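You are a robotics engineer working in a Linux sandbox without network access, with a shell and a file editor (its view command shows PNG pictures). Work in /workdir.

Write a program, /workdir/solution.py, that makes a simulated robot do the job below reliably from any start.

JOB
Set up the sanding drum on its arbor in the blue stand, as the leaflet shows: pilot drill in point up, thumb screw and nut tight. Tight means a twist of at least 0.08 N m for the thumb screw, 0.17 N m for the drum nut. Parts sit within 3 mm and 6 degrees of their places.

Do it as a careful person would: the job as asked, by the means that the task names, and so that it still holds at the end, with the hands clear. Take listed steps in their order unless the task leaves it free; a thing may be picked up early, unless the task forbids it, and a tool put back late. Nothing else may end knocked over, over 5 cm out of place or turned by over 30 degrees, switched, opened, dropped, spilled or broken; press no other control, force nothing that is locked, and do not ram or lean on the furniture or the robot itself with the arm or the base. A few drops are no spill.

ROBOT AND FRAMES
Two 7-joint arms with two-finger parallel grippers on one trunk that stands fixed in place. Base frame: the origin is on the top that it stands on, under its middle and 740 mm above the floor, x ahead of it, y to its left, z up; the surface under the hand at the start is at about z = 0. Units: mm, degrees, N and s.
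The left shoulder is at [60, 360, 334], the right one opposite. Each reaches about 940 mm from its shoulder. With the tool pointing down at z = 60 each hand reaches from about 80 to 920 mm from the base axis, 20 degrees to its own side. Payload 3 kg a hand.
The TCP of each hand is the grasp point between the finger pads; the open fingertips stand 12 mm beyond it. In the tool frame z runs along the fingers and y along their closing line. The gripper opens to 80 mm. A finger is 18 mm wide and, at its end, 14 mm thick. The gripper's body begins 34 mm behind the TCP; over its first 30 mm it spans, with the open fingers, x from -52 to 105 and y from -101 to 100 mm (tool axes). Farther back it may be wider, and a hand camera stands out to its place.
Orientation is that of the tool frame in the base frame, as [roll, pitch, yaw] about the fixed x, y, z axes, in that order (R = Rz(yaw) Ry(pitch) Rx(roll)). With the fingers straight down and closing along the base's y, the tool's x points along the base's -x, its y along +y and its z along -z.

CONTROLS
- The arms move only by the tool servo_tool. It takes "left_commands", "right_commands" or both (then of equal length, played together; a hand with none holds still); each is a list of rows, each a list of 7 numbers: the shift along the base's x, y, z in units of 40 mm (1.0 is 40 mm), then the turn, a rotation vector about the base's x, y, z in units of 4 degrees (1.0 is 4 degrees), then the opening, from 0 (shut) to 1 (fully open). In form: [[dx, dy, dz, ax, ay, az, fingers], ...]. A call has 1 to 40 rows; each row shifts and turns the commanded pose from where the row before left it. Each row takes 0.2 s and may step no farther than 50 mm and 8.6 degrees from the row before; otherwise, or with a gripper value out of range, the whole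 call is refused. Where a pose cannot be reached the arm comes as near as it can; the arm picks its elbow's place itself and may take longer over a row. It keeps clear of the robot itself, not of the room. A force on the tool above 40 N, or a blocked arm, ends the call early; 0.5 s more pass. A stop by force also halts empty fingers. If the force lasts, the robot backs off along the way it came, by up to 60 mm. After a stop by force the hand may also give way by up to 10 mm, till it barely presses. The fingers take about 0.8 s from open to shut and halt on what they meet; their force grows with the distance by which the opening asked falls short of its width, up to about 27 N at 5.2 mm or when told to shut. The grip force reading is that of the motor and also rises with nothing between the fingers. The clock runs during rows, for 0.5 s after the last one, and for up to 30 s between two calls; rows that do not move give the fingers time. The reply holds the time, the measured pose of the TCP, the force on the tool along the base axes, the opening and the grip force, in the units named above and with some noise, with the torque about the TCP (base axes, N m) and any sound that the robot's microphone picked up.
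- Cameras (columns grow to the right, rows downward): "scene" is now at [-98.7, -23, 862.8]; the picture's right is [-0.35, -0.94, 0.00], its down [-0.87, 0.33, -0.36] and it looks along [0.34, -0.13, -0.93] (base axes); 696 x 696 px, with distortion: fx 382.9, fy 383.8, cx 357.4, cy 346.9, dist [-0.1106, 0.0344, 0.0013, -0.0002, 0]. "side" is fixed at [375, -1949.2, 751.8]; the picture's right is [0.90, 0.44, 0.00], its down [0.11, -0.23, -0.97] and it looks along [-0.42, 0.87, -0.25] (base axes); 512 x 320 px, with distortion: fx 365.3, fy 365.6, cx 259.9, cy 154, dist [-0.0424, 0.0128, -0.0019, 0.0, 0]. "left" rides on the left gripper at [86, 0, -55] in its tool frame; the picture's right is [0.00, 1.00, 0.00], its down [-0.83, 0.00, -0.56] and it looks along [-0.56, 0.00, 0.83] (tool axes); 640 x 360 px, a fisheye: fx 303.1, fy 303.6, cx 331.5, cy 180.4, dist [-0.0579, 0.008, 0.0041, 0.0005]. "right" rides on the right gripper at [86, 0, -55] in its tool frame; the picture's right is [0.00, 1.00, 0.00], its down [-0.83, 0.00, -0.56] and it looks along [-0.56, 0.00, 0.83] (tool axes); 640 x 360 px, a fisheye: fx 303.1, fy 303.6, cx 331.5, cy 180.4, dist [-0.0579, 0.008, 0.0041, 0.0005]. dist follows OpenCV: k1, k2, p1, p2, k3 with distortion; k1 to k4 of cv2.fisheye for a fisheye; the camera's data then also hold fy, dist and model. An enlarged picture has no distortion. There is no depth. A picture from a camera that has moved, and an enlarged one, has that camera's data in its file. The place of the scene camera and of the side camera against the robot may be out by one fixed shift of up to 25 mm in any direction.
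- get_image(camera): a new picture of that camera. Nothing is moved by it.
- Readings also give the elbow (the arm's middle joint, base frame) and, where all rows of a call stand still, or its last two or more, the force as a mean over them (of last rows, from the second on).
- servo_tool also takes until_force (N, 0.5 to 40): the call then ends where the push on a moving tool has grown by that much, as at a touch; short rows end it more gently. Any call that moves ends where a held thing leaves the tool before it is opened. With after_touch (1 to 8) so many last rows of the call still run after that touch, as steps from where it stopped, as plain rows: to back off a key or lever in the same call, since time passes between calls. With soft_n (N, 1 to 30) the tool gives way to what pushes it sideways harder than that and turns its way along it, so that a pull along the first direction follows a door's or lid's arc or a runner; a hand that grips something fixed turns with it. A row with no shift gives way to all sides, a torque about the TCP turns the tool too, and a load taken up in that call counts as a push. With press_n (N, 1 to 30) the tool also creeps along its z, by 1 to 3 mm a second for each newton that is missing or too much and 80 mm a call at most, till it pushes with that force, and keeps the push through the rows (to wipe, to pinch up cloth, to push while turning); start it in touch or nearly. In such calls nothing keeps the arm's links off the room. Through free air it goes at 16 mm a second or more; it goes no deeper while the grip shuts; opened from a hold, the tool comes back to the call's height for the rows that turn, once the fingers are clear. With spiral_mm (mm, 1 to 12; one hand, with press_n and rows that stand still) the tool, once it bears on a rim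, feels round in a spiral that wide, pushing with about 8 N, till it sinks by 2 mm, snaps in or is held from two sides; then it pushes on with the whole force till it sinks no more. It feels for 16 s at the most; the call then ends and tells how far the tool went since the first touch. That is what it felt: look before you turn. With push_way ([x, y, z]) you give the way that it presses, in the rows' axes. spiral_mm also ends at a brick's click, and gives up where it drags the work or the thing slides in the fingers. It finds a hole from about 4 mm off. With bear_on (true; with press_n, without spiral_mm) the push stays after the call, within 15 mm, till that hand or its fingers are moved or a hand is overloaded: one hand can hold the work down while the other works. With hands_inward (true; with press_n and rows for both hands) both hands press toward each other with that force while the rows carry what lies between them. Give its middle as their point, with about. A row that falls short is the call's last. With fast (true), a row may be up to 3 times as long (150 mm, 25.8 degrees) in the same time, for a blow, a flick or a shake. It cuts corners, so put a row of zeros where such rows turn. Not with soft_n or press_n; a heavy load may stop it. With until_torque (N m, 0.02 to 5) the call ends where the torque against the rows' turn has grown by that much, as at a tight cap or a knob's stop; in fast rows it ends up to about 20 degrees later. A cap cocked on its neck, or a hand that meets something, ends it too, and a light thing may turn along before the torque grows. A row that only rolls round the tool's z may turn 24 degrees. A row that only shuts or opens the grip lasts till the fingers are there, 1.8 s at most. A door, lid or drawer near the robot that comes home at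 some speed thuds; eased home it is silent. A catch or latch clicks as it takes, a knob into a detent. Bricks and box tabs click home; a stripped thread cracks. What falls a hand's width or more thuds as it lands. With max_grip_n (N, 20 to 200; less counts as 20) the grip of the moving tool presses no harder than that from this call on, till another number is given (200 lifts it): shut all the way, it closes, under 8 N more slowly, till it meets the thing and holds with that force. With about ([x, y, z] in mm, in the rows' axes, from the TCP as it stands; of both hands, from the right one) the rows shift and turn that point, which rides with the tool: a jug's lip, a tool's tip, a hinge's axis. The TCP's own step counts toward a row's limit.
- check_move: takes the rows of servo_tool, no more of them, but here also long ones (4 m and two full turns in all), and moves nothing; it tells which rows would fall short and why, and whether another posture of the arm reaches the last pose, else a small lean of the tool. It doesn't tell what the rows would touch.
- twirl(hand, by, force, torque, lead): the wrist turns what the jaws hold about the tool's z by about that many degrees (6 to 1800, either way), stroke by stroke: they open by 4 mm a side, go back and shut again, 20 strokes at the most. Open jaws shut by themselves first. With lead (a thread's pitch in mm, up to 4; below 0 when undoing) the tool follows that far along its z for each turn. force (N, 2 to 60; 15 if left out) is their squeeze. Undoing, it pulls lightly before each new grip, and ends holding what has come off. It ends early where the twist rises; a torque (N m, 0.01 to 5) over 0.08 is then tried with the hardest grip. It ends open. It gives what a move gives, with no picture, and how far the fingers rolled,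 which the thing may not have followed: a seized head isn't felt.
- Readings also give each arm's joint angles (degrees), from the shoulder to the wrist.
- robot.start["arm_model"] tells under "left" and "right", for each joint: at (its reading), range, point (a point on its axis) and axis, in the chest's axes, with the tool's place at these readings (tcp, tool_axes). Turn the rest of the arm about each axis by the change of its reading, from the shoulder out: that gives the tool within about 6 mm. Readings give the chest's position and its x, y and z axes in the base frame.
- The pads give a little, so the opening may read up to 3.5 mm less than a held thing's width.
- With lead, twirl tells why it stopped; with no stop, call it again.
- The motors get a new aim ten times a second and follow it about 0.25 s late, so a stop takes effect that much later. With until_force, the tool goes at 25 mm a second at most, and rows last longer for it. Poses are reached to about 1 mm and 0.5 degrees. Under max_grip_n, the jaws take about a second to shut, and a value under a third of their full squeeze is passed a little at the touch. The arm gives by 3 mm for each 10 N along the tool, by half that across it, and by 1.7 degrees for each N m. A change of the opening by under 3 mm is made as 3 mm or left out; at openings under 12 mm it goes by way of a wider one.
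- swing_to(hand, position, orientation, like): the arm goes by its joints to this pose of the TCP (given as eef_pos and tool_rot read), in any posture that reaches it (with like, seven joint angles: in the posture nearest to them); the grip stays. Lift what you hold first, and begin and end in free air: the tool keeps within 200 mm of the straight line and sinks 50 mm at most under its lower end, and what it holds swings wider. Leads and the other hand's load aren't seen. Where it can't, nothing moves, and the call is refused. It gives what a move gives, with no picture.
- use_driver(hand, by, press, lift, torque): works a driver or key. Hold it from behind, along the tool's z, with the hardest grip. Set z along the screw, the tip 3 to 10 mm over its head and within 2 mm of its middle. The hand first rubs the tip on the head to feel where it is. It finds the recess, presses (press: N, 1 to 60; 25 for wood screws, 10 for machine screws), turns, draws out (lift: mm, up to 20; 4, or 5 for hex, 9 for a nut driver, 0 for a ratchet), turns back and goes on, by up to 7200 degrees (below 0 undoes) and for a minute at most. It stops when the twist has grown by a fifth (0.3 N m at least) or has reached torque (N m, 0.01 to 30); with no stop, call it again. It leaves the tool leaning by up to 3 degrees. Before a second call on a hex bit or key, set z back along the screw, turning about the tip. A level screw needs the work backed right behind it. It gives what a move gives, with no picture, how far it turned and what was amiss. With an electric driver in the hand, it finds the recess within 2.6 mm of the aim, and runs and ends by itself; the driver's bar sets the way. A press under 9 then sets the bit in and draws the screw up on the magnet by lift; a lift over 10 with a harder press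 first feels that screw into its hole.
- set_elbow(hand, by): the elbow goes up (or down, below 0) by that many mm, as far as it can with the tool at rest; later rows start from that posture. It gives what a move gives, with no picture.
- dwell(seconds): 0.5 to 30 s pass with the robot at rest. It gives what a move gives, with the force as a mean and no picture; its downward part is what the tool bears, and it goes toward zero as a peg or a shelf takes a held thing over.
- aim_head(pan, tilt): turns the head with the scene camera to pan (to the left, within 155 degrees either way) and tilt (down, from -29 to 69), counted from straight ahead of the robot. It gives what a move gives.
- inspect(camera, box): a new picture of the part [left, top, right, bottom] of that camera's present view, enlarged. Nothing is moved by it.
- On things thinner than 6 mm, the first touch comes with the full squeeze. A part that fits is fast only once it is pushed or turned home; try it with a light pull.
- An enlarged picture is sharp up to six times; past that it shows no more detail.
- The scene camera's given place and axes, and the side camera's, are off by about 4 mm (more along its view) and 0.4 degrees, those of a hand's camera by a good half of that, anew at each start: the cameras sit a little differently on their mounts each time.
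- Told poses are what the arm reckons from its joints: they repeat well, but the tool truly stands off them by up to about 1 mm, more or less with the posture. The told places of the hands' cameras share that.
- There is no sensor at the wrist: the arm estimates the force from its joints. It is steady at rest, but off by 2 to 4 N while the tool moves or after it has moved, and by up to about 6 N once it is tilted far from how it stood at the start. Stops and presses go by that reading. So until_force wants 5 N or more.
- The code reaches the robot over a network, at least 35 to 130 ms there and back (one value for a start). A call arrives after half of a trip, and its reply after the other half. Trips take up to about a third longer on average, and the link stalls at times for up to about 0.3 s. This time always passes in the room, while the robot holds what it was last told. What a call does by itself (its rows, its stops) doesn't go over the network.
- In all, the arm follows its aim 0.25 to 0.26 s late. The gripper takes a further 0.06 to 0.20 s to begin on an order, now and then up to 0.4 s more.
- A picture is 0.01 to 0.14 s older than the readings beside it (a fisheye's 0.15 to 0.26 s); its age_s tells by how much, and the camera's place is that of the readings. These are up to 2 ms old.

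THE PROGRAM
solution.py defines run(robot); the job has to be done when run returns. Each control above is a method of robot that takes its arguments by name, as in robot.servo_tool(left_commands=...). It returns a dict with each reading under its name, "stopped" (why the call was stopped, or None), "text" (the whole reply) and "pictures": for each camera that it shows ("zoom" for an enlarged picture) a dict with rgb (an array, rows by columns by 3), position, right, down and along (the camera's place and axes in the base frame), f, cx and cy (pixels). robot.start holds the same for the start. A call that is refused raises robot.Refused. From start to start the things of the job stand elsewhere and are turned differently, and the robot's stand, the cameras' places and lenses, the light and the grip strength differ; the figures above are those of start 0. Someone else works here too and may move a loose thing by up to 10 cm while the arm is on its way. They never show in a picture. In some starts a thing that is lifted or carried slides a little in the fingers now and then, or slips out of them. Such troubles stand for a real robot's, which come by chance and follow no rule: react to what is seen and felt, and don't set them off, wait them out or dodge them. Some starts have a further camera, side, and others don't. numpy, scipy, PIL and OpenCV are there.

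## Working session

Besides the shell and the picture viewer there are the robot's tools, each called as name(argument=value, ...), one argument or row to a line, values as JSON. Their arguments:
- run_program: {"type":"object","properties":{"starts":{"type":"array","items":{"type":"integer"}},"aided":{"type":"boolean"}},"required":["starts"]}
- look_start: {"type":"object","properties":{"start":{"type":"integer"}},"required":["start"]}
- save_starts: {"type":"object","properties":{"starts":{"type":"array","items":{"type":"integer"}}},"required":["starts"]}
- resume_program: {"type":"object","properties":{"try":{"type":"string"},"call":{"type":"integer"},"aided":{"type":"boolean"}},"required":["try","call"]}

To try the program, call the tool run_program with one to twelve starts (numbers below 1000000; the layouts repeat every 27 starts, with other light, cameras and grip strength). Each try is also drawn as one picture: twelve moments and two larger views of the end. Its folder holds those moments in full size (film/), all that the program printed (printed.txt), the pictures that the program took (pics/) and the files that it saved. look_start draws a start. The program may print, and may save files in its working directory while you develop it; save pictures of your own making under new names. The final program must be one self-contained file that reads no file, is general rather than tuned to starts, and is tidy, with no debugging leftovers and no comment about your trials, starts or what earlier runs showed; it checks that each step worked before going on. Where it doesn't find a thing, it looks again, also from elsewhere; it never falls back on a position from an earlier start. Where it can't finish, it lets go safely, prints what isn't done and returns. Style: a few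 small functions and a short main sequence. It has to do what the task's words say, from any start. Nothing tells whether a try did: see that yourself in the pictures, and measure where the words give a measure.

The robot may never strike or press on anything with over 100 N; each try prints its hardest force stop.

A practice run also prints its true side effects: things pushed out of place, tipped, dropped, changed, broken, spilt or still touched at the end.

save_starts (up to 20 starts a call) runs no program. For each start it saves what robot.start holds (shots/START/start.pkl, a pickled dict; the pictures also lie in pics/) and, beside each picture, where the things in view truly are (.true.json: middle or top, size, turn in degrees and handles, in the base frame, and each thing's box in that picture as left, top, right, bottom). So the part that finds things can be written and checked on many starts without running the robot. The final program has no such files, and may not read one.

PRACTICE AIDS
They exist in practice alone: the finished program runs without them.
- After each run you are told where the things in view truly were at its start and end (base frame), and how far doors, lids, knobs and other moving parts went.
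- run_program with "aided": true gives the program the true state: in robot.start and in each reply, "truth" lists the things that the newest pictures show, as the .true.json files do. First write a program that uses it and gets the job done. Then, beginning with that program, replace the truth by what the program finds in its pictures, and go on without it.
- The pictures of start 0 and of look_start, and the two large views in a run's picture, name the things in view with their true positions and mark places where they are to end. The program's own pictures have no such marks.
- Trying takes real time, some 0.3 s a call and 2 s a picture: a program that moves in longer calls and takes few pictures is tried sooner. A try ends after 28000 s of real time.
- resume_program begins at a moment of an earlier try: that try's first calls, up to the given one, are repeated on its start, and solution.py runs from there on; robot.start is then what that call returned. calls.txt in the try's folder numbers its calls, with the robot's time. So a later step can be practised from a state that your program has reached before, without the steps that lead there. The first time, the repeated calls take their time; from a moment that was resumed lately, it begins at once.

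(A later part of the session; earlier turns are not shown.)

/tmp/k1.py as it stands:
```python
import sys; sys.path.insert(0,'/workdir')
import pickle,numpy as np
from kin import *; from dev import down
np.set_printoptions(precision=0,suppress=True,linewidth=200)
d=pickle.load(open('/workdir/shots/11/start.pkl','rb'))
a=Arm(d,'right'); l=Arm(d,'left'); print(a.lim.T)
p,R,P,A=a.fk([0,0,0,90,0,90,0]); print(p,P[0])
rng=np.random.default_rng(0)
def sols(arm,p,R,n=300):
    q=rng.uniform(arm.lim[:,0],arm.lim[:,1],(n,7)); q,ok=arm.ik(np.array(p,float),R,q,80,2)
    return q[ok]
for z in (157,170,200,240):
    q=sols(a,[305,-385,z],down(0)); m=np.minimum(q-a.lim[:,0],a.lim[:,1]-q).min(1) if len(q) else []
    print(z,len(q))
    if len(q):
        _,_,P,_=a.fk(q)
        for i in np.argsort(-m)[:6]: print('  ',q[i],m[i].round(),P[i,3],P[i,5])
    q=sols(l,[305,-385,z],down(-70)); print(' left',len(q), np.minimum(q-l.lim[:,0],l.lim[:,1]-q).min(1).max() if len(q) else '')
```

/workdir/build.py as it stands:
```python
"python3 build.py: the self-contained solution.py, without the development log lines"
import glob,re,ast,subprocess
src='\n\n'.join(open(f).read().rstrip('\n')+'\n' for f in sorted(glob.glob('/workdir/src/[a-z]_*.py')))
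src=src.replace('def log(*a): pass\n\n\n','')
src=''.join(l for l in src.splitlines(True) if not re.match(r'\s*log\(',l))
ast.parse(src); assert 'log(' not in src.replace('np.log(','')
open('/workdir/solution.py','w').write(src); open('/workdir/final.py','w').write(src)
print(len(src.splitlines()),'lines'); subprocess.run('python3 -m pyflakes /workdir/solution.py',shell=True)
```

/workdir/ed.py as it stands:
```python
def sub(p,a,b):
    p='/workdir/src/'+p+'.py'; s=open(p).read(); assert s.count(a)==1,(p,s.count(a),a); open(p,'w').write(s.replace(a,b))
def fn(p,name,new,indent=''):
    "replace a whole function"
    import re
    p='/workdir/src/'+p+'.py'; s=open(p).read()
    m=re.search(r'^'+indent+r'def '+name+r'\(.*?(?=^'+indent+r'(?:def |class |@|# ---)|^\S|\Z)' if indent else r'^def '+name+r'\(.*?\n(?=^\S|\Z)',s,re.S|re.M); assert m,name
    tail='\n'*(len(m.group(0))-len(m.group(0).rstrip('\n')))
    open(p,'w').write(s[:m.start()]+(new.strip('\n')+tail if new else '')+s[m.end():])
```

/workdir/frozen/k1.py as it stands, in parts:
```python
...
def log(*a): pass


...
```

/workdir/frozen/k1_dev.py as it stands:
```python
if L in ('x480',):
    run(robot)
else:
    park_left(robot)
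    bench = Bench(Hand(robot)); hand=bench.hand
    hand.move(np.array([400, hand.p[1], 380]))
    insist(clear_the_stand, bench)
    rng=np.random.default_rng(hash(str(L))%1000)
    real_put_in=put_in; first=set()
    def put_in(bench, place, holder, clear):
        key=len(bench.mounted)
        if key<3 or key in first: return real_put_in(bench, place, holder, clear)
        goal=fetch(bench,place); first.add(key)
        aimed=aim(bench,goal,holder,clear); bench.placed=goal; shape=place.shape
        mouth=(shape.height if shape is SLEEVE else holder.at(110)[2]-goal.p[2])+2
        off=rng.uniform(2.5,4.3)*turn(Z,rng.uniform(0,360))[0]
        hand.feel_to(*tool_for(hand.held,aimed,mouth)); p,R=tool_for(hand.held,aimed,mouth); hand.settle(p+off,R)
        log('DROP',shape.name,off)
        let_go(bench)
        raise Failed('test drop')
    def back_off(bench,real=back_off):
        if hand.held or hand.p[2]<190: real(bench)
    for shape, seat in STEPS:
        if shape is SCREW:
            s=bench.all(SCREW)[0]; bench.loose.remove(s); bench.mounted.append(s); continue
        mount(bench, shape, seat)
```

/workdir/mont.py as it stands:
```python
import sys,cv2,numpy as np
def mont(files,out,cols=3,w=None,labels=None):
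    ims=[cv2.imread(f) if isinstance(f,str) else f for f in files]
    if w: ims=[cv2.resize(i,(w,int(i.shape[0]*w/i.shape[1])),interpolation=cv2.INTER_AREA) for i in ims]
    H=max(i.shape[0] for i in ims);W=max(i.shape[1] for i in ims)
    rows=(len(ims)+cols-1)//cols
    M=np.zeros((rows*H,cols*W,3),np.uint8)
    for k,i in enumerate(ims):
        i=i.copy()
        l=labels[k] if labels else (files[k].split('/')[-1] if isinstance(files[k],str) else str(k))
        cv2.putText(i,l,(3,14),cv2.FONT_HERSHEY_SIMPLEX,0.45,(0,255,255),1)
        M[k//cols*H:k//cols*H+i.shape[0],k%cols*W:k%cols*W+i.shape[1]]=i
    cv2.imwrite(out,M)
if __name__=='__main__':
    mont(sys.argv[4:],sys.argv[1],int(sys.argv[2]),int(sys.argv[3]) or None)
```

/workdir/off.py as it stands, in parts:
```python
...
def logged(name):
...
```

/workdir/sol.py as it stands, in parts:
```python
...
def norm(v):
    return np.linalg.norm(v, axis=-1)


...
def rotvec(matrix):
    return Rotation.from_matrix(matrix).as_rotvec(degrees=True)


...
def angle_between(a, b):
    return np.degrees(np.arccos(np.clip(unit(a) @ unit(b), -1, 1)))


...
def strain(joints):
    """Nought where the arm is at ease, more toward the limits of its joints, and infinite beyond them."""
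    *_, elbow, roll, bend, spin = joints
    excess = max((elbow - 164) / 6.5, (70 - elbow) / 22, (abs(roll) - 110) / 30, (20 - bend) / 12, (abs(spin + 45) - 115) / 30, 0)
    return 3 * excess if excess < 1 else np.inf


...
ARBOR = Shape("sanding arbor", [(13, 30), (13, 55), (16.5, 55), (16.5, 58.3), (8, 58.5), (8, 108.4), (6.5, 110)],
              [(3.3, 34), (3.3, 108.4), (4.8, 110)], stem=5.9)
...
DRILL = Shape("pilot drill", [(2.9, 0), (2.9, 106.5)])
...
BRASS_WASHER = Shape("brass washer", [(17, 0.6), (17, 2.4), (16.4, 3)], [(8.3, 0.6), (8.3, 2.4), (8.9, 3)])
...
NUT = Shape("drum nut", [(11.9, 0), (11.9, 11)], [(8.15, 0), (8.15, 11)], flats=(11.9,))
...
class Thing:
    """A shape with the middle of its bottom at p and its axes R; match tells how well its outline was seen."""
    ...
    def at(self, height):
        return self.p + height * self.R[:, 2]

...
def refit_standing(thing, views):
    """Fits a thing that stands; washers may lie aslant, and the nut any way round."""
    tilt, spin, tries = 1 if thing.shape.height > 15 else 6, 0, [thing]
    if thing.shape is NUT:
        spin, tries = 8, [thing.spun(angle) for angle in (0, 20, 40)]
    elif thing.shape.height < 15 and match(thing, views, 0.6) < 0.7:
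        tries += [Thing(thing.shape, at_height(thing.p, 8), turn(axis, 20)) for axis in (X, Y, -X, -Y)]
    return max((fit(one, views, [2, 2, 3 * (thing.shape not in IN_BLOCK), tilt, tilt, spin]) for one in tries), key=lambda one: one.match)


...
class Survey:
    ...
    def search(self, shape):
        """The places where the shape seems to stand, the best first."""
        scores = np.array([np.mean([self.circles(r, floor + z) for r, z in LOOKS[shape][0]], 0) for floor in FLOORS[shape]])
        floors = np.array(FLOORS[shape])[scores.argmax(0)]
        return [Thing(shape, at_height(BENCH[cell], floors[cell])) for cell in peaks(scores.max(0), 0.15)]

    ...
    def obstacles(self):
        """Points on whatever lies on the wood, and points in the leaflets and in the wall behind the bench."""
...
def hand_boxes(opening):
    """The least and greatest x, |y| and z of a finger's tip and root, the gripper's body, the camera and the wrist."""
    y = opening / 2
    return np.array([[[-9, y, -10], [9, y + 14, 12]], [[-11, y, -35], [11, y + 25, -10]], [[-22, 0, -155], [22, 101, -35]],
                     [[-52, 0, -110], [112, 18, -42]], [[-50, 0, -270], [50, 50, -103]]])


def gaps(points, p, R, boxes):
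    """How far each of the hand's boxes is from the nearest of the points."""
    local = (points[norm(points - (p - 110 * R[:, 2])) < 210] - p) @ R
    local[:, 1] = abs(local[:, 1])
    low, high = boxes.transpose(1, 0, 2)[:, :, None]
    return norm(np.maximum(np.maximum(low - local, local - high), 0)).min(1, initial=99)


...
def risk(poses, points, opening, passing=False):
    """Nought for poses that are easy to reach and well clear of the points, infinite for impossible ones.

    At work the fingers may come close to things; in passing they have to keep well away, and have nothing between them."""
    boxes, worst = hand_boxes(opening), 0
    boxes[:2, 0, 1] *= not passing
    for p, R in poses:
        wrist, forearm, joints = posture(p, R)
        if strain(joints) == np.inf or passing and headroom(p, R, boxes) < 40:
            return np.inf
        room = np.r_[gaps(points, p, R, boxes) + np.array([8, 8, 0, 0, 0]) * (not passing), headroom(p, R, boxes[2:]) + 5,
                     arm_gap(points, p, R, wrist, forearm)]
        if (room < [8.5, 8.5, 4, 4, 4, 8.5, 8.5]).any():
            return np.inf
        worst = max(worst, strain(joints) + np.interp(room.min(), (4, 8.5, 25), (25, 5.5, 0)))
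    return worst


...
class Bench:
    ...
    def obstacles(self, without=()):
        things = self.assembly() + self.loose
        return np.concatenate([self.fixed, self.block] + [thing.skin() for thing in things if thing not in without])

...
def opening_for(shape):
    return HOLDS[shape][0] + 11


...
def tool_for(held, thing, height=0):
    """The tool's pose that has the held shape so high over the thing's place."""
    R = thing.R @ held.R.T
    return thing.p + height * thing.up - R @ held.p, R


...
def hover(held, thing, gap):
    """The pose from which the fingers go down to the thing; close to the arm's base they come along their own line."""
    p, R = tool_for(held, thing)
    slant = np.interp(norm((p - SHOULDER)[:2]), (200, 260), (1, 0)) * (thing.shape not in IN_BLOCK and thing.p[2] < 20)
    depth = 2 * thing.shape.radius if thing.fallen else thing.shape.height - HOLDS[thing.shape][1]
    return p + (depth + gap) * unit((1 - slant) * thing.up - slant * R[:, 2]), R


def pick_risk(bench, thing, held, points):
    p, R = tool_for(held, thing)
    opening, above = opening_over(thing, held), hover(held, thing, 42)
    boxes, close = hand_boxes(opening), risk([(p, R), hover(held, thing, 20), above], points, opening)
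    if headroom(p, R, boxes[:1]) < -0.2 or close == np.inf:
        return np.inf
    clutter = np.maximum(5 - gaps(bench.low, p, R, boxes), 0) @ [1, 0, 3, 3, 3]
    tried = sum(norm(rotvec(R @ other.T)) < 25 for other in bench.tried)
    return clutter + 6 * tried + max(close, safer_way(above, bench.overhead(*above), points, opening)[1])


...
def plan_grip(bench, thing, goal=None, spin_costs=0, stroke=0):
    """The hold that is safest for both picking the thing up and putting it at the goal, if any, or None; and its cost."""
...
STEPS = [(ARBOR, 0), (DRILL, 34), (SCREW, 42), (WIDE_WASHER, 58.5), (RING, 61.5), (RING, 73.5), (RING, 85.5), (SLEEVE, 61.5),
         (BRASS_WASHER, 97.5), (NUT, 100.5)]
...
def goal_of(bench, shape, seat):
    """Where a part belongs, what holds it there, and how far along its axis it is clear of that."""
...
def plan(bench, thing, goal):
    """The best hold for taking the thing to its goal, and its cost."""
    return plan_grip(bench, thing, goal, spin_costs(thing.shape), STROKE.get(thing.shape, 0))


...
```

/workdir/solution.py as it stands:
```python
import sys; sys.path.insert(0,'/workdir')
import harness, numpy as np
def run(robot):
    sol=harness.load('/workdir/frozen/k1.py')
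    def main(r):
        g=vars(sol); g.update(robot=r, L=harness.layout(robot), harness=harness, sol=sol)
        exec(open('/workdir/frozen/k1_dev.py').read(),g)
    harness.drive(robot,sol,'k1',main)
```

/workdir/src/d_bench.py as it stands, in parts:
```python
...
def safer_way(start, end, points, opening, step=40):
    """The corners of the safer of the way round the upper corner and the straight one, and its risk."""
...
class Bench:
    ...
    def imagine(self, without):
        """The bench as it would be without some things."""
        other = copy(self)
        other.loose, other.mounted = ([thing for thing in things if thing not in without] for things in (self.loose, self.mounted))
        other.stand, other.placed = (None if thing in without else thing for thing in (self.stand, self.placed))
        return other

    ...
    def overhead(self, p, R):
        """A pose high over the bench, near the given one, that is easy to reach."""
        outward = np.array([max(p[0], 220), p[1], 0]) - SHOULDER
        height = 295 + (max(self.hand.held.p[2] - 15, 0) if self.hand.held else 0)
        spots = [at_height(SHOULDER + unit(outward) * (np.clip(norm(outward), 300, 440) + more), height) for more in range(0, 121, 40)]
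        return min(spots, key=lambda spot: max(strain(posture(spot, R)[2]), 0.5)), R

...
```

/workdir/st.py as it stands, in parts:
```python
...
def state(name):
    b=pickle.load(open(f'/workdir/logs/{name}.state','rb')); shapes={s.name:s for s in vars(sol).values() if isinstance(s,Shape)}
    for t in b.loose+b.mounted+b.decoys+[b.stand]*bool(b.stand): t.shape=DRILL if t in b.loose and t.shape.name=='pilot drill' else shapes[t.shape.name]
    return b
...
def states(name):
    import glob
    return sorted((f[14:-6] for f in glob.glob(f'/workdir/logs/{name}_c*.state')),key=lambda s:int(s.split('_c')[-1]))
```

```bash
cd /workdir && grep -E "confirm <sleeve" logs/k1_0.txt logs/k1_14.txt | cut -c1-150 | awk 'NR<=2 || (/k1_14/ && n++<2)'; cat vw.py | head -20
```

```text
logs/k1_0.txt:1164s c563 v162 confirm <sleeve [ 356.5 -131.4  113.6] t0.6 m0.16 err[ -0.3  -4.5 -31.4] T(t25 y-134)> [ 1.56  2.8  -2.87]
logs/k1_0.txt:1205s c580 v164 confirm <sleeve [ 354.3 -134.6  113.8] t0.9 m0.15 err[ -1.6  -8.3 -29.2] T(t25 y-125)> [-0.68 -0.39 -2.68]
logs/k1_14.txt:752s c383 v97 confirm <sleeve [302.  -84.6 112.8] t3.2 m0.17 err[  1.8  -5.9 -32.3] T(t24 y132)> [-2.97  0.97 -3.73]
logs/k1_14.txt:792s c398 v99 confirm <sleeve [305.9 -86.1 114.2] t1.5 m0.19 err[  1.8  -8.7 -29.8] T(t25 y125)> [ 0.99 -0.62 -2.28]
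# python3 vw.py LOG cols width n n n... : views with the things logged at them
from off import *
V,T=logged(sys.argv[1]); ims=[]; ns=[]
for a in sys.argv[4:]:
    ns+=range(int(a.split('-')[0]),int(a.split('-')[-1])+1)
for n in ns:
    th=[t for k,m,ts in T for t in ts if m==n or (m==n+1 and k in('examined','confirm'))]
    ims.append(draw(V[n],th))
mont(ims,'v/a.png',int(sys.argv[2]),int(sys.argv[3]),labels=[str(n) for n in ns])
```

```bash
cd /workdir && python3 vw.py k1_0 4 300 161-164; grep -E "confirm <ring" logs/k1_x545.txt logs/k1_x550.txt logs/k1_0.txt logs/k1_14.txt | cut -c1-140 | grep -E "m0\.(0|1)" | sed -E 's/logs.k1_//'
```

```text
x545.txt:1014s c428 v137 confirm <ring [303.  -86.5 152.8] t1.5 m0.08 err[-1.   1.3 -6.2] T(t30 y-35)> [-1.46  1.4  36.34]
x545.txt:1055s c445 v139 confirm <ring [304.3 -86.  152.3] t0.5 m0.10 err[ 0.3  1.  -6.7] T(t29 y-26)> [-0.18  0.73 35.8 ]
x550.txt:970s c402 v118 confirm <ring [304.5 -83.2 108.5] t1.7 m0.07 err[ -1.3  -0.3 -50.5] T(t30 y-160)> [-0.28  1.94 -7.97]
x550.txt:1011s c419 v120 confirm <ring [304.1 -85.6 152.9] t1.1 m0.08 err[-1.9 -3.5 -6.1] T(t28 y-155)> [-0.75 -0.46 36.44]
0.txt:797s c375 v118 confirm <ring [ 355.  -133.7  106.1] t1.7 m0.07 err[ -2.   -0.8 -52.9] T(t30 y-64)> [  0.07   0.56 -10.35]
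14.txt:420s c213 v55 confirm <ring [307.1 -84.5 153.9] t0.9 m0.10 err[-0.8 -0.5 -5.1] T(t30 y29)> [ 2.19  1.01 37.44]
```

View /workdir/v/a.png

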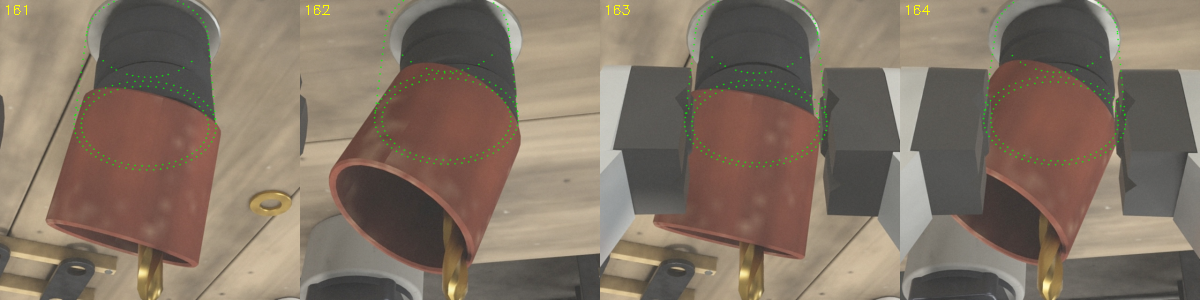

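```bash
cd /workdir && cat > /tmp/e.py <<'EOF'
from ed import *
sub('b_shapes','''    tilt, spin, tries = 1 if thing.shape.height > 15 else 6, 0, [thing]''','''    tilt, spin, tries = 0 if thing.shape is DRILL else 1 if thing.shape.height > 15 else 6, 0, [thing]''')
sub('d_bench','''        worst = max(worst, strain(joints) + np.interp(room.min(), (4, 8.5, 25), (25, 5.5, 0)))
''','''        worst = max(worst, strain(joints) + np.interp(room.min(), (4, 8.5, 25), (25, 5.5, 0)) + 8 * max(11 - room[:2].min(), 0))
''')
EOF
PYTHONPATH=$PYTHONPATH:/workdir python3 /tmp/e.py; cat > a.py <<'EOF'
from st import *
for name in('k1_x550','k1_x545'):
    b=state(states(name)[2]); _,T=logged(name); b.tried=[]
    rest=[t for t in b.loose if t.shape is not BRASS_WASHER and not (name=='k1_x545' and t.shape is NUT and 0)]
    for w in [t for k,n,ts in T if k=='examined' for t in ts if t.shape is BRASS_WASHER][:3]:
        b.loose=rest+[w]; b.tried=[]
        for k in range(3):
            h,c=plan_grip(b,w)
            if not h: print(name,'none'); break
            p,R=tool_for(h,w); P=b.obstacles([w]); o=opening_for(w.shape); b.tried.append(R)
            g=np.array([gaps(P,*q,hand_boxes(o)) for q in (tool_for(h,w),hover(h,w,10),hover(h,w,20),hover(h,w,30),hover(h,w,42),(hover(h,w,42)[0]+13*Z,R))])
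            print(name,w.p,round(c,1),'fingers',R[:,2],'closing',R[:,1],'tip',g[:,0].round(1),'min',g.min(0).round(1))
EOF
python3 a.py
```

```text
k1_x550 [300.26 -41.18  10.07] 26.3 fingers [ 0.16 -0.61 -0.78] closing [-0.87 -0.46  0.18] tip [2.7 9.8 9.5 9.2 8.8 9. ] min [ 2.7 18.5 28.4  7.7 16. ]
k1_x550 [300.26 -41.18  10.07] 32.3 fingers [ 0.16 -0.61 -0.78] closing [-0.87 -0.46  0.18] tip [2.7 9.8 9.5 9.2 8.8 9. ] min [ 2.7 18.5 28.4  7.7 16. ]
k1_x550 [300.26 -41.18  10.07] 38.3 fingers [ 0.16 -0.61 -0.78] closing [-0.87 -0.46  0.18] tip [2.7 9.8 9.5 9.2 8.8 9. ] min [ 2.7 18.5 28.4  7.7 16. ]
k1_x550 [300.39 -40.78  10.51] 20.7 fingers [ 0.15 -0.53 -0.84] closing [-0.84 -0.52  0.17] tip [2.7 7.8 7.6 6.8 6.3 6.7] min [ 2.7 16.6 21.9  9.  30.4]
k1_x550 [300.39 -40.78  10.51] 26.7 fingers [ 0.15 -0.53 -0.84] closing [-0.84 -0.52  0.17] tip [2.7 7.8 7.6 6.8 6.3 6.7] min [ 2.7 16.6 21.9  9.  30.4]
k1_x550 [300.39 -40.78  10.51] 32.7 fingers [ 0.15 -0.53 -0.84] closing [-0.84 -0.52  0.17] tip [2.7 7.8 7.6 6.8 6.3 6.7] min [ 2.7 16.6 21.9  9.  30.4]
k1_x550 [300.05 -41.06   9.41] 24.8 fingers [ 0.28 -0.52 -0.81] closing [-0.73 -0.66  0.17] tip [2.5 3.3 2.9 2.5 2.1 1.9] min [ 1.9 12.5 19.9 11.2  9.8]
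k1_x550 [300.05 -41.06   9.41] 30.8 fingers [ 0.28 -0.52 -0.81] closing [-0.73 -0.66  0.17] tip [2.5 3.3 2.9 2.5 2.1 1.9] min [ 1.9 12.5 19.9 11.2  9.8]
k1_x550 [300.05 -41.06   9.41] 36.8 fingers [ 0.28 -0.52 -0.81] closing [-0.73 -0.66  0.17] tip [2.5 3.3 2.9 2.5 2.1 1.9] min [ 1.9 12.5 19.9 11.2  9.8]
k1_x545 [322.75 -49.79  11.61] 42.4 fingers [-0.22 -0.6  -0.77] closing [-0.94  0.34  0.  ] tip [ 1.5  8.  15.9 13.5 11.  11.1] min [ 1.5 15.  14.3 10.  51.3]
k1_x545 [322.75 -49.79  11.61] 48.4 fingers [-0.22 -0.6  -0.77] closing [-0.94  0.34  0.  ] tip [ 1.5  8.  15.9 13.5 11.  11.1] min [ 1.5 15.  14.3 10.  51.3]
k1_x545 [322.75 -49.79  11.61] 49.9 fingers [-0.54 -0.45 -0.71] closing [-0.64  0.77  0.  ] tip [2.6 5.5 2.8 2.2 0.7 0. ] min [ 0.  12.1  8.1 14.5 35.1]
k1_x545 [322.83 -49.65  11.31] 43.6 fingers [-0.22 -0.6  -0.77] closing [-0.94  0.34  0.  ] tip [ 1.3  7.7 16.  13.4 10.9 11.1] min [ 1.3 14.9 14.   9.9 51.1]
k1_x545 [322.83 -49.65  11.31] 48.2 fingers [-0.54 -0.45 -0.71] closing [-0.64  0.77  0.  ] tip [2.3 5.5 2.9 2.5 0.9 0.1] min [ 0.1 11.8  8.  14.4 35. ]
k1_x545 [322.83 -49.65  11.31] 49.6 fingers [-0.22 -0.6  -0.77] closing [-0.94  0.34  0.  ] tip [ 1.3  7.7 16.  13.4 10.9 11.1] min [ 1.3 14.9 14.   9.9 51.1]
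```

```bash
cd /workdir && cat > /tmp/e.py <<'EOF'
from ed import *
sub('e_handling','safer_way(above, bench.overhead(*above), points, opening)[1])','safer_way(above, bench.overhead(*above), points, opening, 20)[1])')
EOF
PYTHONPATH=$PYTHONPATH:/workdir python3 /tmp/e.py; cat > a.py <<'EOF'
from st import *
import glob,time,sol,re
src=open('src_j1/d_bench.py').read(); m=re.search(r'^def risk\(.*?\n(?=^\S)',src,re.S|re.M); ns=dict(vars(sol)); exec(m.group(0),ns); old=ns['risk']; new=sol.risk
names=sorted(glob.glob('logs/[gik]1_*.txt'))[int(sys.argv[1])::2]
for f in names:
    name=f[5:-4]; S=states(name); txt=open(f).read(); m=re.search(r'c(\d+) v\d+ STEP mount sanding arbor',txt)
    if not m: continue
    b=state(f'{name}_c{m.group(1)}'); b.tried=[]; b.__dict__.setdefault('homes',{}); out=[]; t0=time.time()
    for t in list(b.loose):
        c=b.imagine(()); c.mounted=[] if t.shape is ARBOR else [Thing(ARBOR,b.stand.at(55))]; c.loose=[x for x in c.loose if x.shape is not ARBOR or x is t]
        goal=goal_of(c,t.shape,dict(STEPS)[t.shape])[0]; r=[]
        for f in (old,new):
            sol.risk=f; h,cost=sol.plan(c,t,goal); r.append((cost,h and tool_for(h,t)[1]))
        if r[0][1] is None or r[1][1] is None or norm(rotvec(r[0][1]@r[1][1].T))>12 or abs(r[0][0]-r[1][0])>4:
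            out.append(f"{t.shape.name.split()[-1]}z{t.p[2]:.0f} {r[0][0]:.0f}>{r[1][0]:.0f} L"+'>'.join('-' if x[1] is None else f'{angle_between(x[1][:,2],-Z):.0f}' for x in r))
    print(name,round(time.time()-t0),out,flush=True)
EOF
(python3 a.py 0 > o1.txt 2>&1 & sleep 2; python3 a.py 1 > o2.txt 2>&1; wait); cat o1.txt o2.txt | cut -c1-220
```

```text
Still running in the background as job /tmp/bash_jobs.1000/75121999f5ea (pid 13158).
```

```bash
cd /workdir && cat o1.txt o2.txt | cut -c1-220
```

```text
g1_1 118 []
g1_12 119 ['screwz22 5>9 L0>0']
g1_15 92 []
g1_2 89 ['screwz22 5>8 L0>10']
g1_8 108 ['washerz-5 inf>inf L->-', 'screwz22 8>9 L10>10']
g1_11 115 []
g1_14 109 []
g1_16 68 ['screwz22 6>8 L0>10']
g1_5 100 []
g1_9 118 []
i1_x392 69 ['screwz22 7>9 L10>10']
```

```bash
cd /workdir && kill -- -$(cat /tmp/bash_jobs.1000/75121999f5ea/pid); cat > /tmp/e.py <<'EOF'
from ed import *
sub('d_bench','8 * max(11 - room[:2].min(), 0)','12 * max(10.5 - room[:2].min(), 0)')
EOF
PYTHONPATH=$PYTHONPATH:/workdir python3 /tmp/e.py; python3 build.py; python3 lint.py; rm -rf src_k2; cp -r src src_k2; cp solution.py frozen/k2_final.py; wc -l solution.py; grep -c "log(" solution.py; python3 -c "
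import solution"; grep -n "^def risk" -A20 solution.py; ps aux | grep python | head
```

```text
1634 lines
undefined set() longest 140
1634 solution.py
1
702:def risk(poses, points, opening, passing=False):
703-    """Nought for poses that are easy to reach and well clear of the points, infinite for impossible ones.
704-
705-    At work the fingers may come close to things; in passing they have to keep well away, and have nothing between them."""
706-    boxes, worst = hand_boxes(opening), 0
707-    boxes[:2, 0, 1] *= not passing
708-    for p, R in poses:
709-        wrist, forearm, joints = posture(p, R)
710-        if strain(joints) == np.inf or passing and headroom(p, R, boxes) < 40:
711-            return np.inf
712-        room = np.r_[gaps(points, p, R, boxes) + np.array([8, 8, 0, 0, 0]) * (not passing), headroom(p, R, boxes[2:]) + 5,
713-                     arm_gap(points, p, R, wrist, forearm)]
714-        if (room < [8.5, 8.5, 4, 4, 4, 8.5, 8.5]).any():
715-            return np.inf
716-        worst = max(worst, strain(joints) + np.interp(room.min(), (4, 8.5, 25), (25, 5.5, 0)) + 12 * max(10.5 - room[:2].min(), 0))
717-    return worst
718-
719-
720-def safer_way(start, end, points, opening, step=40):
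721-    """The corners of the safer of the way round the upper corner and the straight one, and its risk."""
722-    corner = (at_height(start[0], end[0][2]), start[1]) if end[0][2] > start[0][2] else (at_height(end[0], start[0][2]), end[1])
agent    13221  0.0  0.0   4320  2640 ?        S    07:02   0:00 grep python
python3.13: No module named pyflakes
```

run_program(
  starts=[75,85,92,109,110,111,114],
)

```text
start 75: the program ran to its end; ended at 1335 s after 683 calls; force stops 0; side effects: none; picture: runs/058_start75/film.png
truly, at the start (base frame, mm): sanding arbor middle [158.0, -64.0, 55.0], turned 82.0 degrees; pilot drill middle [255.0, 110.0, 59.0], turned 90.0 degrees; wide washer middle [341.0, 197.0, 2.0], turned 102.0 degrees; rubber ring middle [403.0, -254.0, 6.0], turned -126.0 degrees; rubber ring middle [328.0, -227.0, 6.0], turned -75.0 degrees; rubber ring middle [207.0, -193.0, 6.0], turned -91.0 degrees; sanding sleeve middle [395.0, -125.0, 18.0], turned -63.0 degrees; brass washer middle [322.0, -48.0, 14.0], turned 10.0 degrees; thumb screw middle [255.0, 60.0, 34.0], turned 90.0 degrees; drum nut middle [314.0, 8.0, 6.0], turned -39.0 degrees; leaflet middle [583.0, -79.0, 133.0], turned -89.0 degrees; spur plate middle [392.0, 340.0, 14.0], turned -90.0 degrees
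truly, at the end (base frame, mm): sanding arbor middle [305.0, -85.0, 110.0], turned -90.0 degrees; wide washer middle [305.0, -85.0, 115.0], turned 102.0 degrees; rubber ring middle [305.0, -85.0, 135.0], turned -116.0 degrees; rubber ring middle [305.0, -85.0, 123.0], turned -80.0 degrees; sanding sleeve middle [305.0, -85.0, 135.0], turned -63.0 degrees; brass washer middle [305.0, -85.0, 154.0], turned -156.0 degrees; thumb screw middle [305.0, -101.0, 97.0], turned 0.0 degrees; drum nut middle [305.0, -85.0, 161.0], turned -88.0 degrees; pin link middle [215.0, 810.0, 29.0], turned -90.0 degrees; bush link middle [305.0, 810.0, 17.0], turned -90.0 degrees
The sanding drum is set up.

start 85: the program ran to its end; ended at 1534 s after 720 calls; force stops 1, the hardest at 40 N; side effects: none; picture: runs/058_start85/film.png
truly, at the start (base frame, mm): sanding arbor middle [158.0, 140.0, 55.0], turned 63.0 degrees; pilot drill middle [255.0, 110.0, 59.0], turned 90.0 degrees; wide washer middle [324.0, 99.0, 2.0], turned 89.0 degrees; rubber ring middle [370.0, -307.0, 6.0], turned 147.0 degrees; rubber ring middle [115.0, -177.0, 6.0], turned 72.0 degrees; rubber ring middle [226.0, -194.0, 6.0], turned -153.0 degrees; sanding sleeve middle [376.0, -212.0, 18.0], turned -102.0 degrees; brass washer middle [301.0, -41.0, 13.0], turned -76.0 degrees; thumb screw middle [255.0, 60.0, 34.0], turned 90.0 degrees; drum nut middle [385.0, -79.0, 6.0], turned 100.0 degrees; leaflet middle [531.0, -102.0, 133.0], turned -89.0 degrees; spur plate middle [392.0, 340.0, 14.0], turned -90.0 degrees
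truly, at the end (base frame, mm): sanding arbor middle [305.0, -85.0, 110.0], turned -92.0 degrees; wide washer middle [305.0, -85.0, 115.0], turned 98.0 degrees; sanding sleeve middle [305.0, -85.0, 135.0], turned -89.0 degrees; thumb screw middle [304.0, -101.0, 97.0], turned -2.0 degrees; drum nut middle [305.0, -85.0, 161.0], turned 142.0 degrees; pin link middle [215.0, 810.0, 29.0], turned -90.0 degrees; chain roller middle [200.0, 671.0, 13.0], turned 90.0 degrees; leaflet middle [531.0, -102.0, 133.0], turned -89.0 degrees; bush link middle [305.0, 810.0, 17.0], turned -90.0 degrees; chain roller middle [200.0, 607.0, 13.0], turned 90.0 degrees
Trying again: the rubber ring has moved
The sanding drum is set up.

start 92: the program ran to its end; ended at 1443 s after 728 calls; force stops 0; side effects: none; picture: runs/058_start92/film.png
truly, at the start (base frame, mm): sanding arbor middle [169.0, -107.0, 55.0], turned 148.0 degrees; pilot drill middle [255.0, -190.0, 59.0], turned 90.0 degrees; wide washer middle [334.0, -173.0, 2.0], turned 113.0 degrees; rubber ring middle [344.0, -551.0, 6.0], turned 159.0 degrees; rubber ring middle [397.0, -460.0, 6.0], turned -18.0 degrees; rubber ring middle [227.0, -535.0, 6.0], turned -143.0 degrees; sanding sleeve middle [174.0, -627.0, 18.0], turned 73.0 degrees; brass washer middle [408.0, -466.0, 14.0], turned 40.0 degrees; thumb screw middle [255.0, -240.0, 34.0], turned 90.0 degrees; drum nut middle [305.0, -489.0, 6.0], turned -69.0 degrees; leaflet middle [582.0, -421.0, 133.0], turned -88.0 degrees; leaflet middle [589.0, 275.0, 133.0], turned -90.0 degrees; spur plate middle [392.0, 40.0, 14.0], turned -90.0 degrees; lock collar middle [415.0, 167.0, 6.0], turned 90.0 degrees
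truly, at the end (base frame, mm): sanding arbor middle [305.0, -385.0, 110.0], turned -90.0 degrees; pilot drill middle [305.0, -385.0, 144.0], turned 45.0 degrees; wide washer middle [305.0, -385.0, 115.0], turned 106.0 degrees; rubber ring middle [305.0, -385.0, 147.0], turned -51.0 degrees; sanding sleeve middle [304.0, -385.0, 135.0], turned 88.0 degrees; brass washer middle [305.0, -385.0, 154.0], turned 34.0 degrees; thumb screw middle [305.0, -401.0, 97.0], turned -180.0 degrees; drum nut middle [305.0, -385.0, 161.0], turned -65.0 degrees; leaflet middle [582.0, -421.0, 133.0], turned -88.0 degrees
Trying again: no rubber ring was found
The sanding drum is set up.

start 109: the program ran to its end; ended at 1318 s after 643 calls; force stops 0; side effects: none; picture: runs/058_start109/film.png
truly, at the start (base frame, mm): sanding arbor middle [444.0, 91.0, 55.0], turned 80.0 degrees; pilot drill middle [255.0, 110.0, 59.0], turned 90.0 degrees; wide washer middle [380.0, 202.0, 9.0], turned 95.0 degrees; rubber ring middle [181.0, -17.0, 6.0], turned 174.0 degrees; rubber ring middle [186.0, -200.0, 6.0], turned -121.0 degrees; rubber ring middle [435.0, -35.0, 6.0], turned 171.0 degrees; sanding sleeve middle [423.0, -224.0, 18.0], turned 160.0 degrees; brass washer middle [322.0, 44.0, 2.0], turned 156.0 degrees; thumb screw middle [255.0, 60.0, 34.0], turned 90.0 degrees; drum nut middle [396.0, -111.0, 6.0], turned 156.0 degrees; leaflet middle [586.0, -78.0, 133.0], turned -91.0 degrees; spur plate middle [392.0, 340.0, 14.0], turned -90.0 degrees
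truly, at the end (base frame, mm): sanding arbor middle [305.0, -85.0, 110.0], turned -92.0 degrees; wide washer middle [305.0, -85.0, 115.0], turned 91.0 degrees; rubber ring middle [306.0, -85.0, 135.0], turned 171.0 degrees; rubber ring middle [305.0, -85.0, 147.0], turned -129.0 degrees; rubber ring middle [305.0, -85.0, 123.0], turned 170.0 degrees; sanding sleeve middle [305.0, -84.0, 135.0], turned 151.0 degrees; brass washer middle [305.0, -85.0, 154.0], turned 144.0 degrees; thumb screw middle [305.0, -101.0, 97.0], turned -2.0 degrees; drum nut middle [305.0, -85.0, 161.0], turned 71.0 degrees; pin link middle [215.0, 810.0, 29.0], turned -90.0 degrees; bush link middle [305.0, 810.0, 17.0], turned -90.0 degrees; chain roller middle [200.0, 607.0, 13.0], turned 90.0 degrees
The sanding drum is set up.

start 110: the program ran to its end; ended at 1139 s after 593 calls; force stops 0; side effects: none; picture: runs/058_start110/film.png
truly, at the start (base frame, mm): sanding arbor middle [275.0, -83.0, 55.0], turned 160.0 degrees; pilot drill middle [305.0, 60.0, 59.0], turned 90.0 degrees; wide washer middle [396.0, 136.0, 2.0], turned 81.0 degrees; rubber ring middle [292.0, -241.0, 6.0], turned -49.0 degrees; rubber ring middle [156.0, -154.0, 6.0], turned 82.0 degrees; rubber ring middle [440.0, -94.0, 6.0], turned 6.0 degrees; sanding sleeve middle [255.0, -146.0, 18.0], turned -97.0 degrees; brass washer middle [448.0, -197.0, 2.0], turned 118.0 degrees; thumb screw middle [305.0, 10.0, 34.0], turned 90.0 degrees; drum nut middle [432.0, -291.0, 6.0], turned -2.0 degrees; leaflet middle [616.0, -42.0, 133.0], turned -89.0 degrees; spur plate middle [442.0, 290.0, 14.0], turned -90.0 degrees; inner plate middle [355.0, 290.0, 14.0], turned -90.0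 degrees; lock collar middle [465.0, 417.0, 6.0], turned 90.0 degrees; inner plate middle [280.0, 290.0, 14.0], turned -90.0 degrees
truly, at the end (base frame, mm): sanding arbor middle [355.0, -135.0, 110.0], turned -90.0 degrees; pilot drill middle [356.0, -135.0, 144.0], turned 101.0 degrees; wide washer middle [355.0, -135.0, 115.0], turned -150.0 degrees; rubber ring middle [355.0, -135.0, 123.0], turned -52.0 degrees; rubber ring middle [355.0, -135.0, 147.0], turned 3.0 degrees; sanding sleeve middle [355.0, -134.0, 135.0], turned -99.0 degrees; brass washer middle [355.0, -135.0, 154.0], turned 114.0 degrees; thumb screw middle [355.0, -151.0, 97.0], turned 0.0 degrees; drum nut middle [355.0, -135.0, 161.0], turned -86.0 degrees
The sanding drum is set up.

start 111: the program ran to its end; ended at 1337 s after 652 calls; force stops 0; side effects: none; picture: runs/058_start111/film.png
truly, at the start (base frame, mm): sanding arbor middle [303.0, -436.0, 55.0], turned 99.0 degrees; pilot drill middle [305.0, -140.0, 59.0], turned 90.0 degrees; wide washer middle [545.0, -146.0, 2.0], turned 60.0 degrees; rubber ring middle [422.0, -465.0, 6.0], turned -88.0 degrees; rubber ring middle [214.0, -298.0, 6.0], turned -104.0 degrees; rubber ring middle [95.0, -528.0, 6.0], turned -144.0 degrees; sanding sleeve middle [455.0, -605.0, 18.0], turned -102.0 degrees; brass washer middle [398.0, -41.0, 2.0], turned 73.0 degrees; thumb screw middle [305.0, -190.0, 34.0], turned 90.0 degrees; drum nut middle [295.0, -546.0, 6.0], turned 2.0 degrees; leaflet middle [624.0, -456.0, 133.0], turned -95.0 degrees; spur plate middle [442.0, 90.0, 14.0], turned -90.0 degrees; inner plate middle [355.0, 90.0, 14.0], turned -90.0 degrees
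truly, at the end (base frame, mm): sanding arbor middle [355.0, -335.0, 110.0], turned -91.0 degrees; pilot drill middle [355.0, -335.0, 144.0], turned 4.0 degrees; wide washer middle [355.0, -335.0, 115.0], turned 90.0 degrees; rubber ring middle [355.0, -335.0, 123.0], turned -50.0 degrees; rubber ring middle [355.0, -335.0, 147.0], turned -90.0 degrees; sanding sleeve middle [355.0, -335.0, 135.0], turned -68.0 degrees; brass washer middle [356.0, -335.0, 154.0], turned 101.0 degrees; thumb screw middle [355.0, -351.0, 97.0], turned 179.0 degrees; drum nut middle [355.0, -335.0, 161.0], turned -5.0 degrees; leaflet middle [624.0, -456.0, 133.0], turned -95.0 degrees
Trying again: stopped in row 10 (right hand): the held thing left the tool; the commanded pose is now the measured one
The sanding drum is set up.

start 114: the program ran to its end; ended at 1253 s after 672 calls; force stops 0; side effects: none; picture: runs/058_start114/film.png
truly, at the start (base frame, mm): sanding arbor middle [324.0, -356.0, 63.0], turned 166.0 degrees; pilot drill middle [305.0, -140.0, 59.0], turned 90.0 degrees; wide washer middle [368.0, -65.0, 2.0], turned 89.0 degrees; rubber ring middle [80.0, -507.0, 6.0], turned 99.0 degrees; rubber ring middle [385.0, -433.0, 6.0], turned 17.0 degrees; rubber ring middle [249.0, -467.0, 6.0], turned 114.0 degrees; sanding sleeve middle [234.0, -287.0, 18.0], turned 82.0 degrees; brass washer middle [462.0, -257.0, 2.0], turned -25.0 degrees; thumb screw middle [305.0, -190.0, 34.0], turned 90.0 degrees; drum nut middle [426.0, -511.0, 6.0], turned -46.0 degrees; leaflet middle [626.0, -338.0, 133.0], turned -92.0 degrees; spur plate middle [442.0, 90.0, 14.0], turned -90.0 degrees; inner plate middle [355.0, 90.0, 14.0], turned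 -90.0 degrees; lock collar middle [465.0, 217.0, 6.0], turned 90.0 degrees; leaflet middle [639.0, 325.0, 133.0], turned -90.0 degrees; lock collar middle [465.0, 275.0, 6.0], turned 90.0 degrees
truly, at the end (base frame, mm): sanding arbor middle [355.0, -335.0, 110.0], turned -90.0 degrees; pilot drill middle [355.0, -335.0, 144.0], turned 38.0 degrees; wide washer middle [355.0, -334.0, 115.0], turned 102.0 degrees; rubber ring middle [355.0, -334.0, 135.0], turned 116.0 degrees; rubber ring middle [355.0, -334.0, 123.0], turned 101.0 degrees; rubber ring middle [355.0, -334.0, 147.0], turned 114.0 degrees; sanding sleeve middle [355.0, -334.0, 135.0], turned 94.0 degrees; brass washer middle [355.0, -334.0, 154.0], turned 2.0 degrees; thumb screw middle [355.0, -350.0, 97.0], turned -180.0 degrees; drum nut middle [355.0, -335.0, 161.0], turned -57.0 degrees; leaflet middle [626.0, -338.0, 133.0], turned -92.0 degrees
The sanding drum is set up.
```

```bash
cd /workdir; cat > chk.py <<'EOF'
import sys,glob,os
from mont import mont
F=[];L=[]
for d in sys.argv[2:]:
    P=sorted(glob.glob(f'runs/{d}/pics/*_zoom.png'),key=lambda f:int(os.path.basename(f).split('_')[0]))
    for k in eval(sys.argv[1]): F.append(P[k]); L.append(d[4:]+' '+os.path.basename(P[k])[:-9])
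mont(F,'v/a.png',7,220,labels=L)
EOF
python3 chk.py "[-5,-4,-1]" 058_start75 058_start85 058_start92 058_start109 058_start110 058_start111 058_start114
```

```text
(no output)
```

View /workdir/v/a.png

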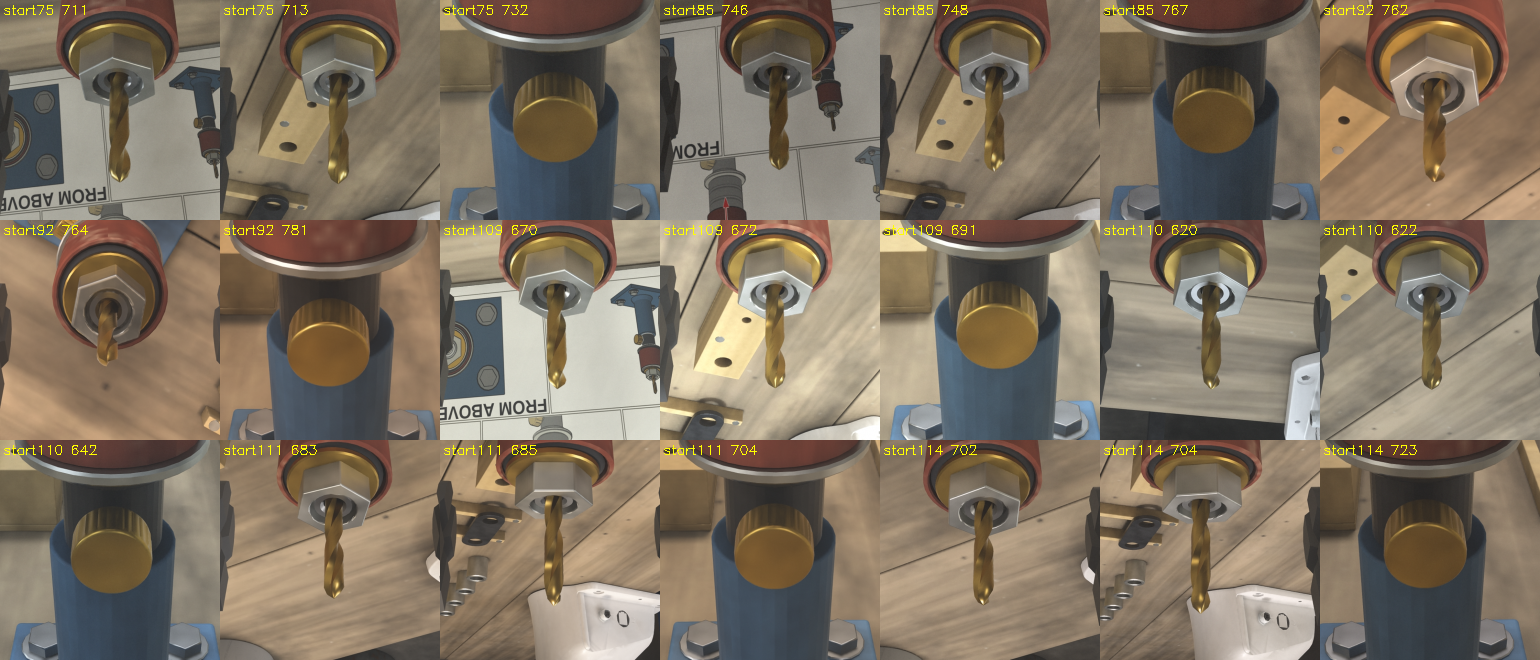

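```bash
cd /workdir; cmp solution.py frozen/k2_final.py && echo same
```

```text
same
```

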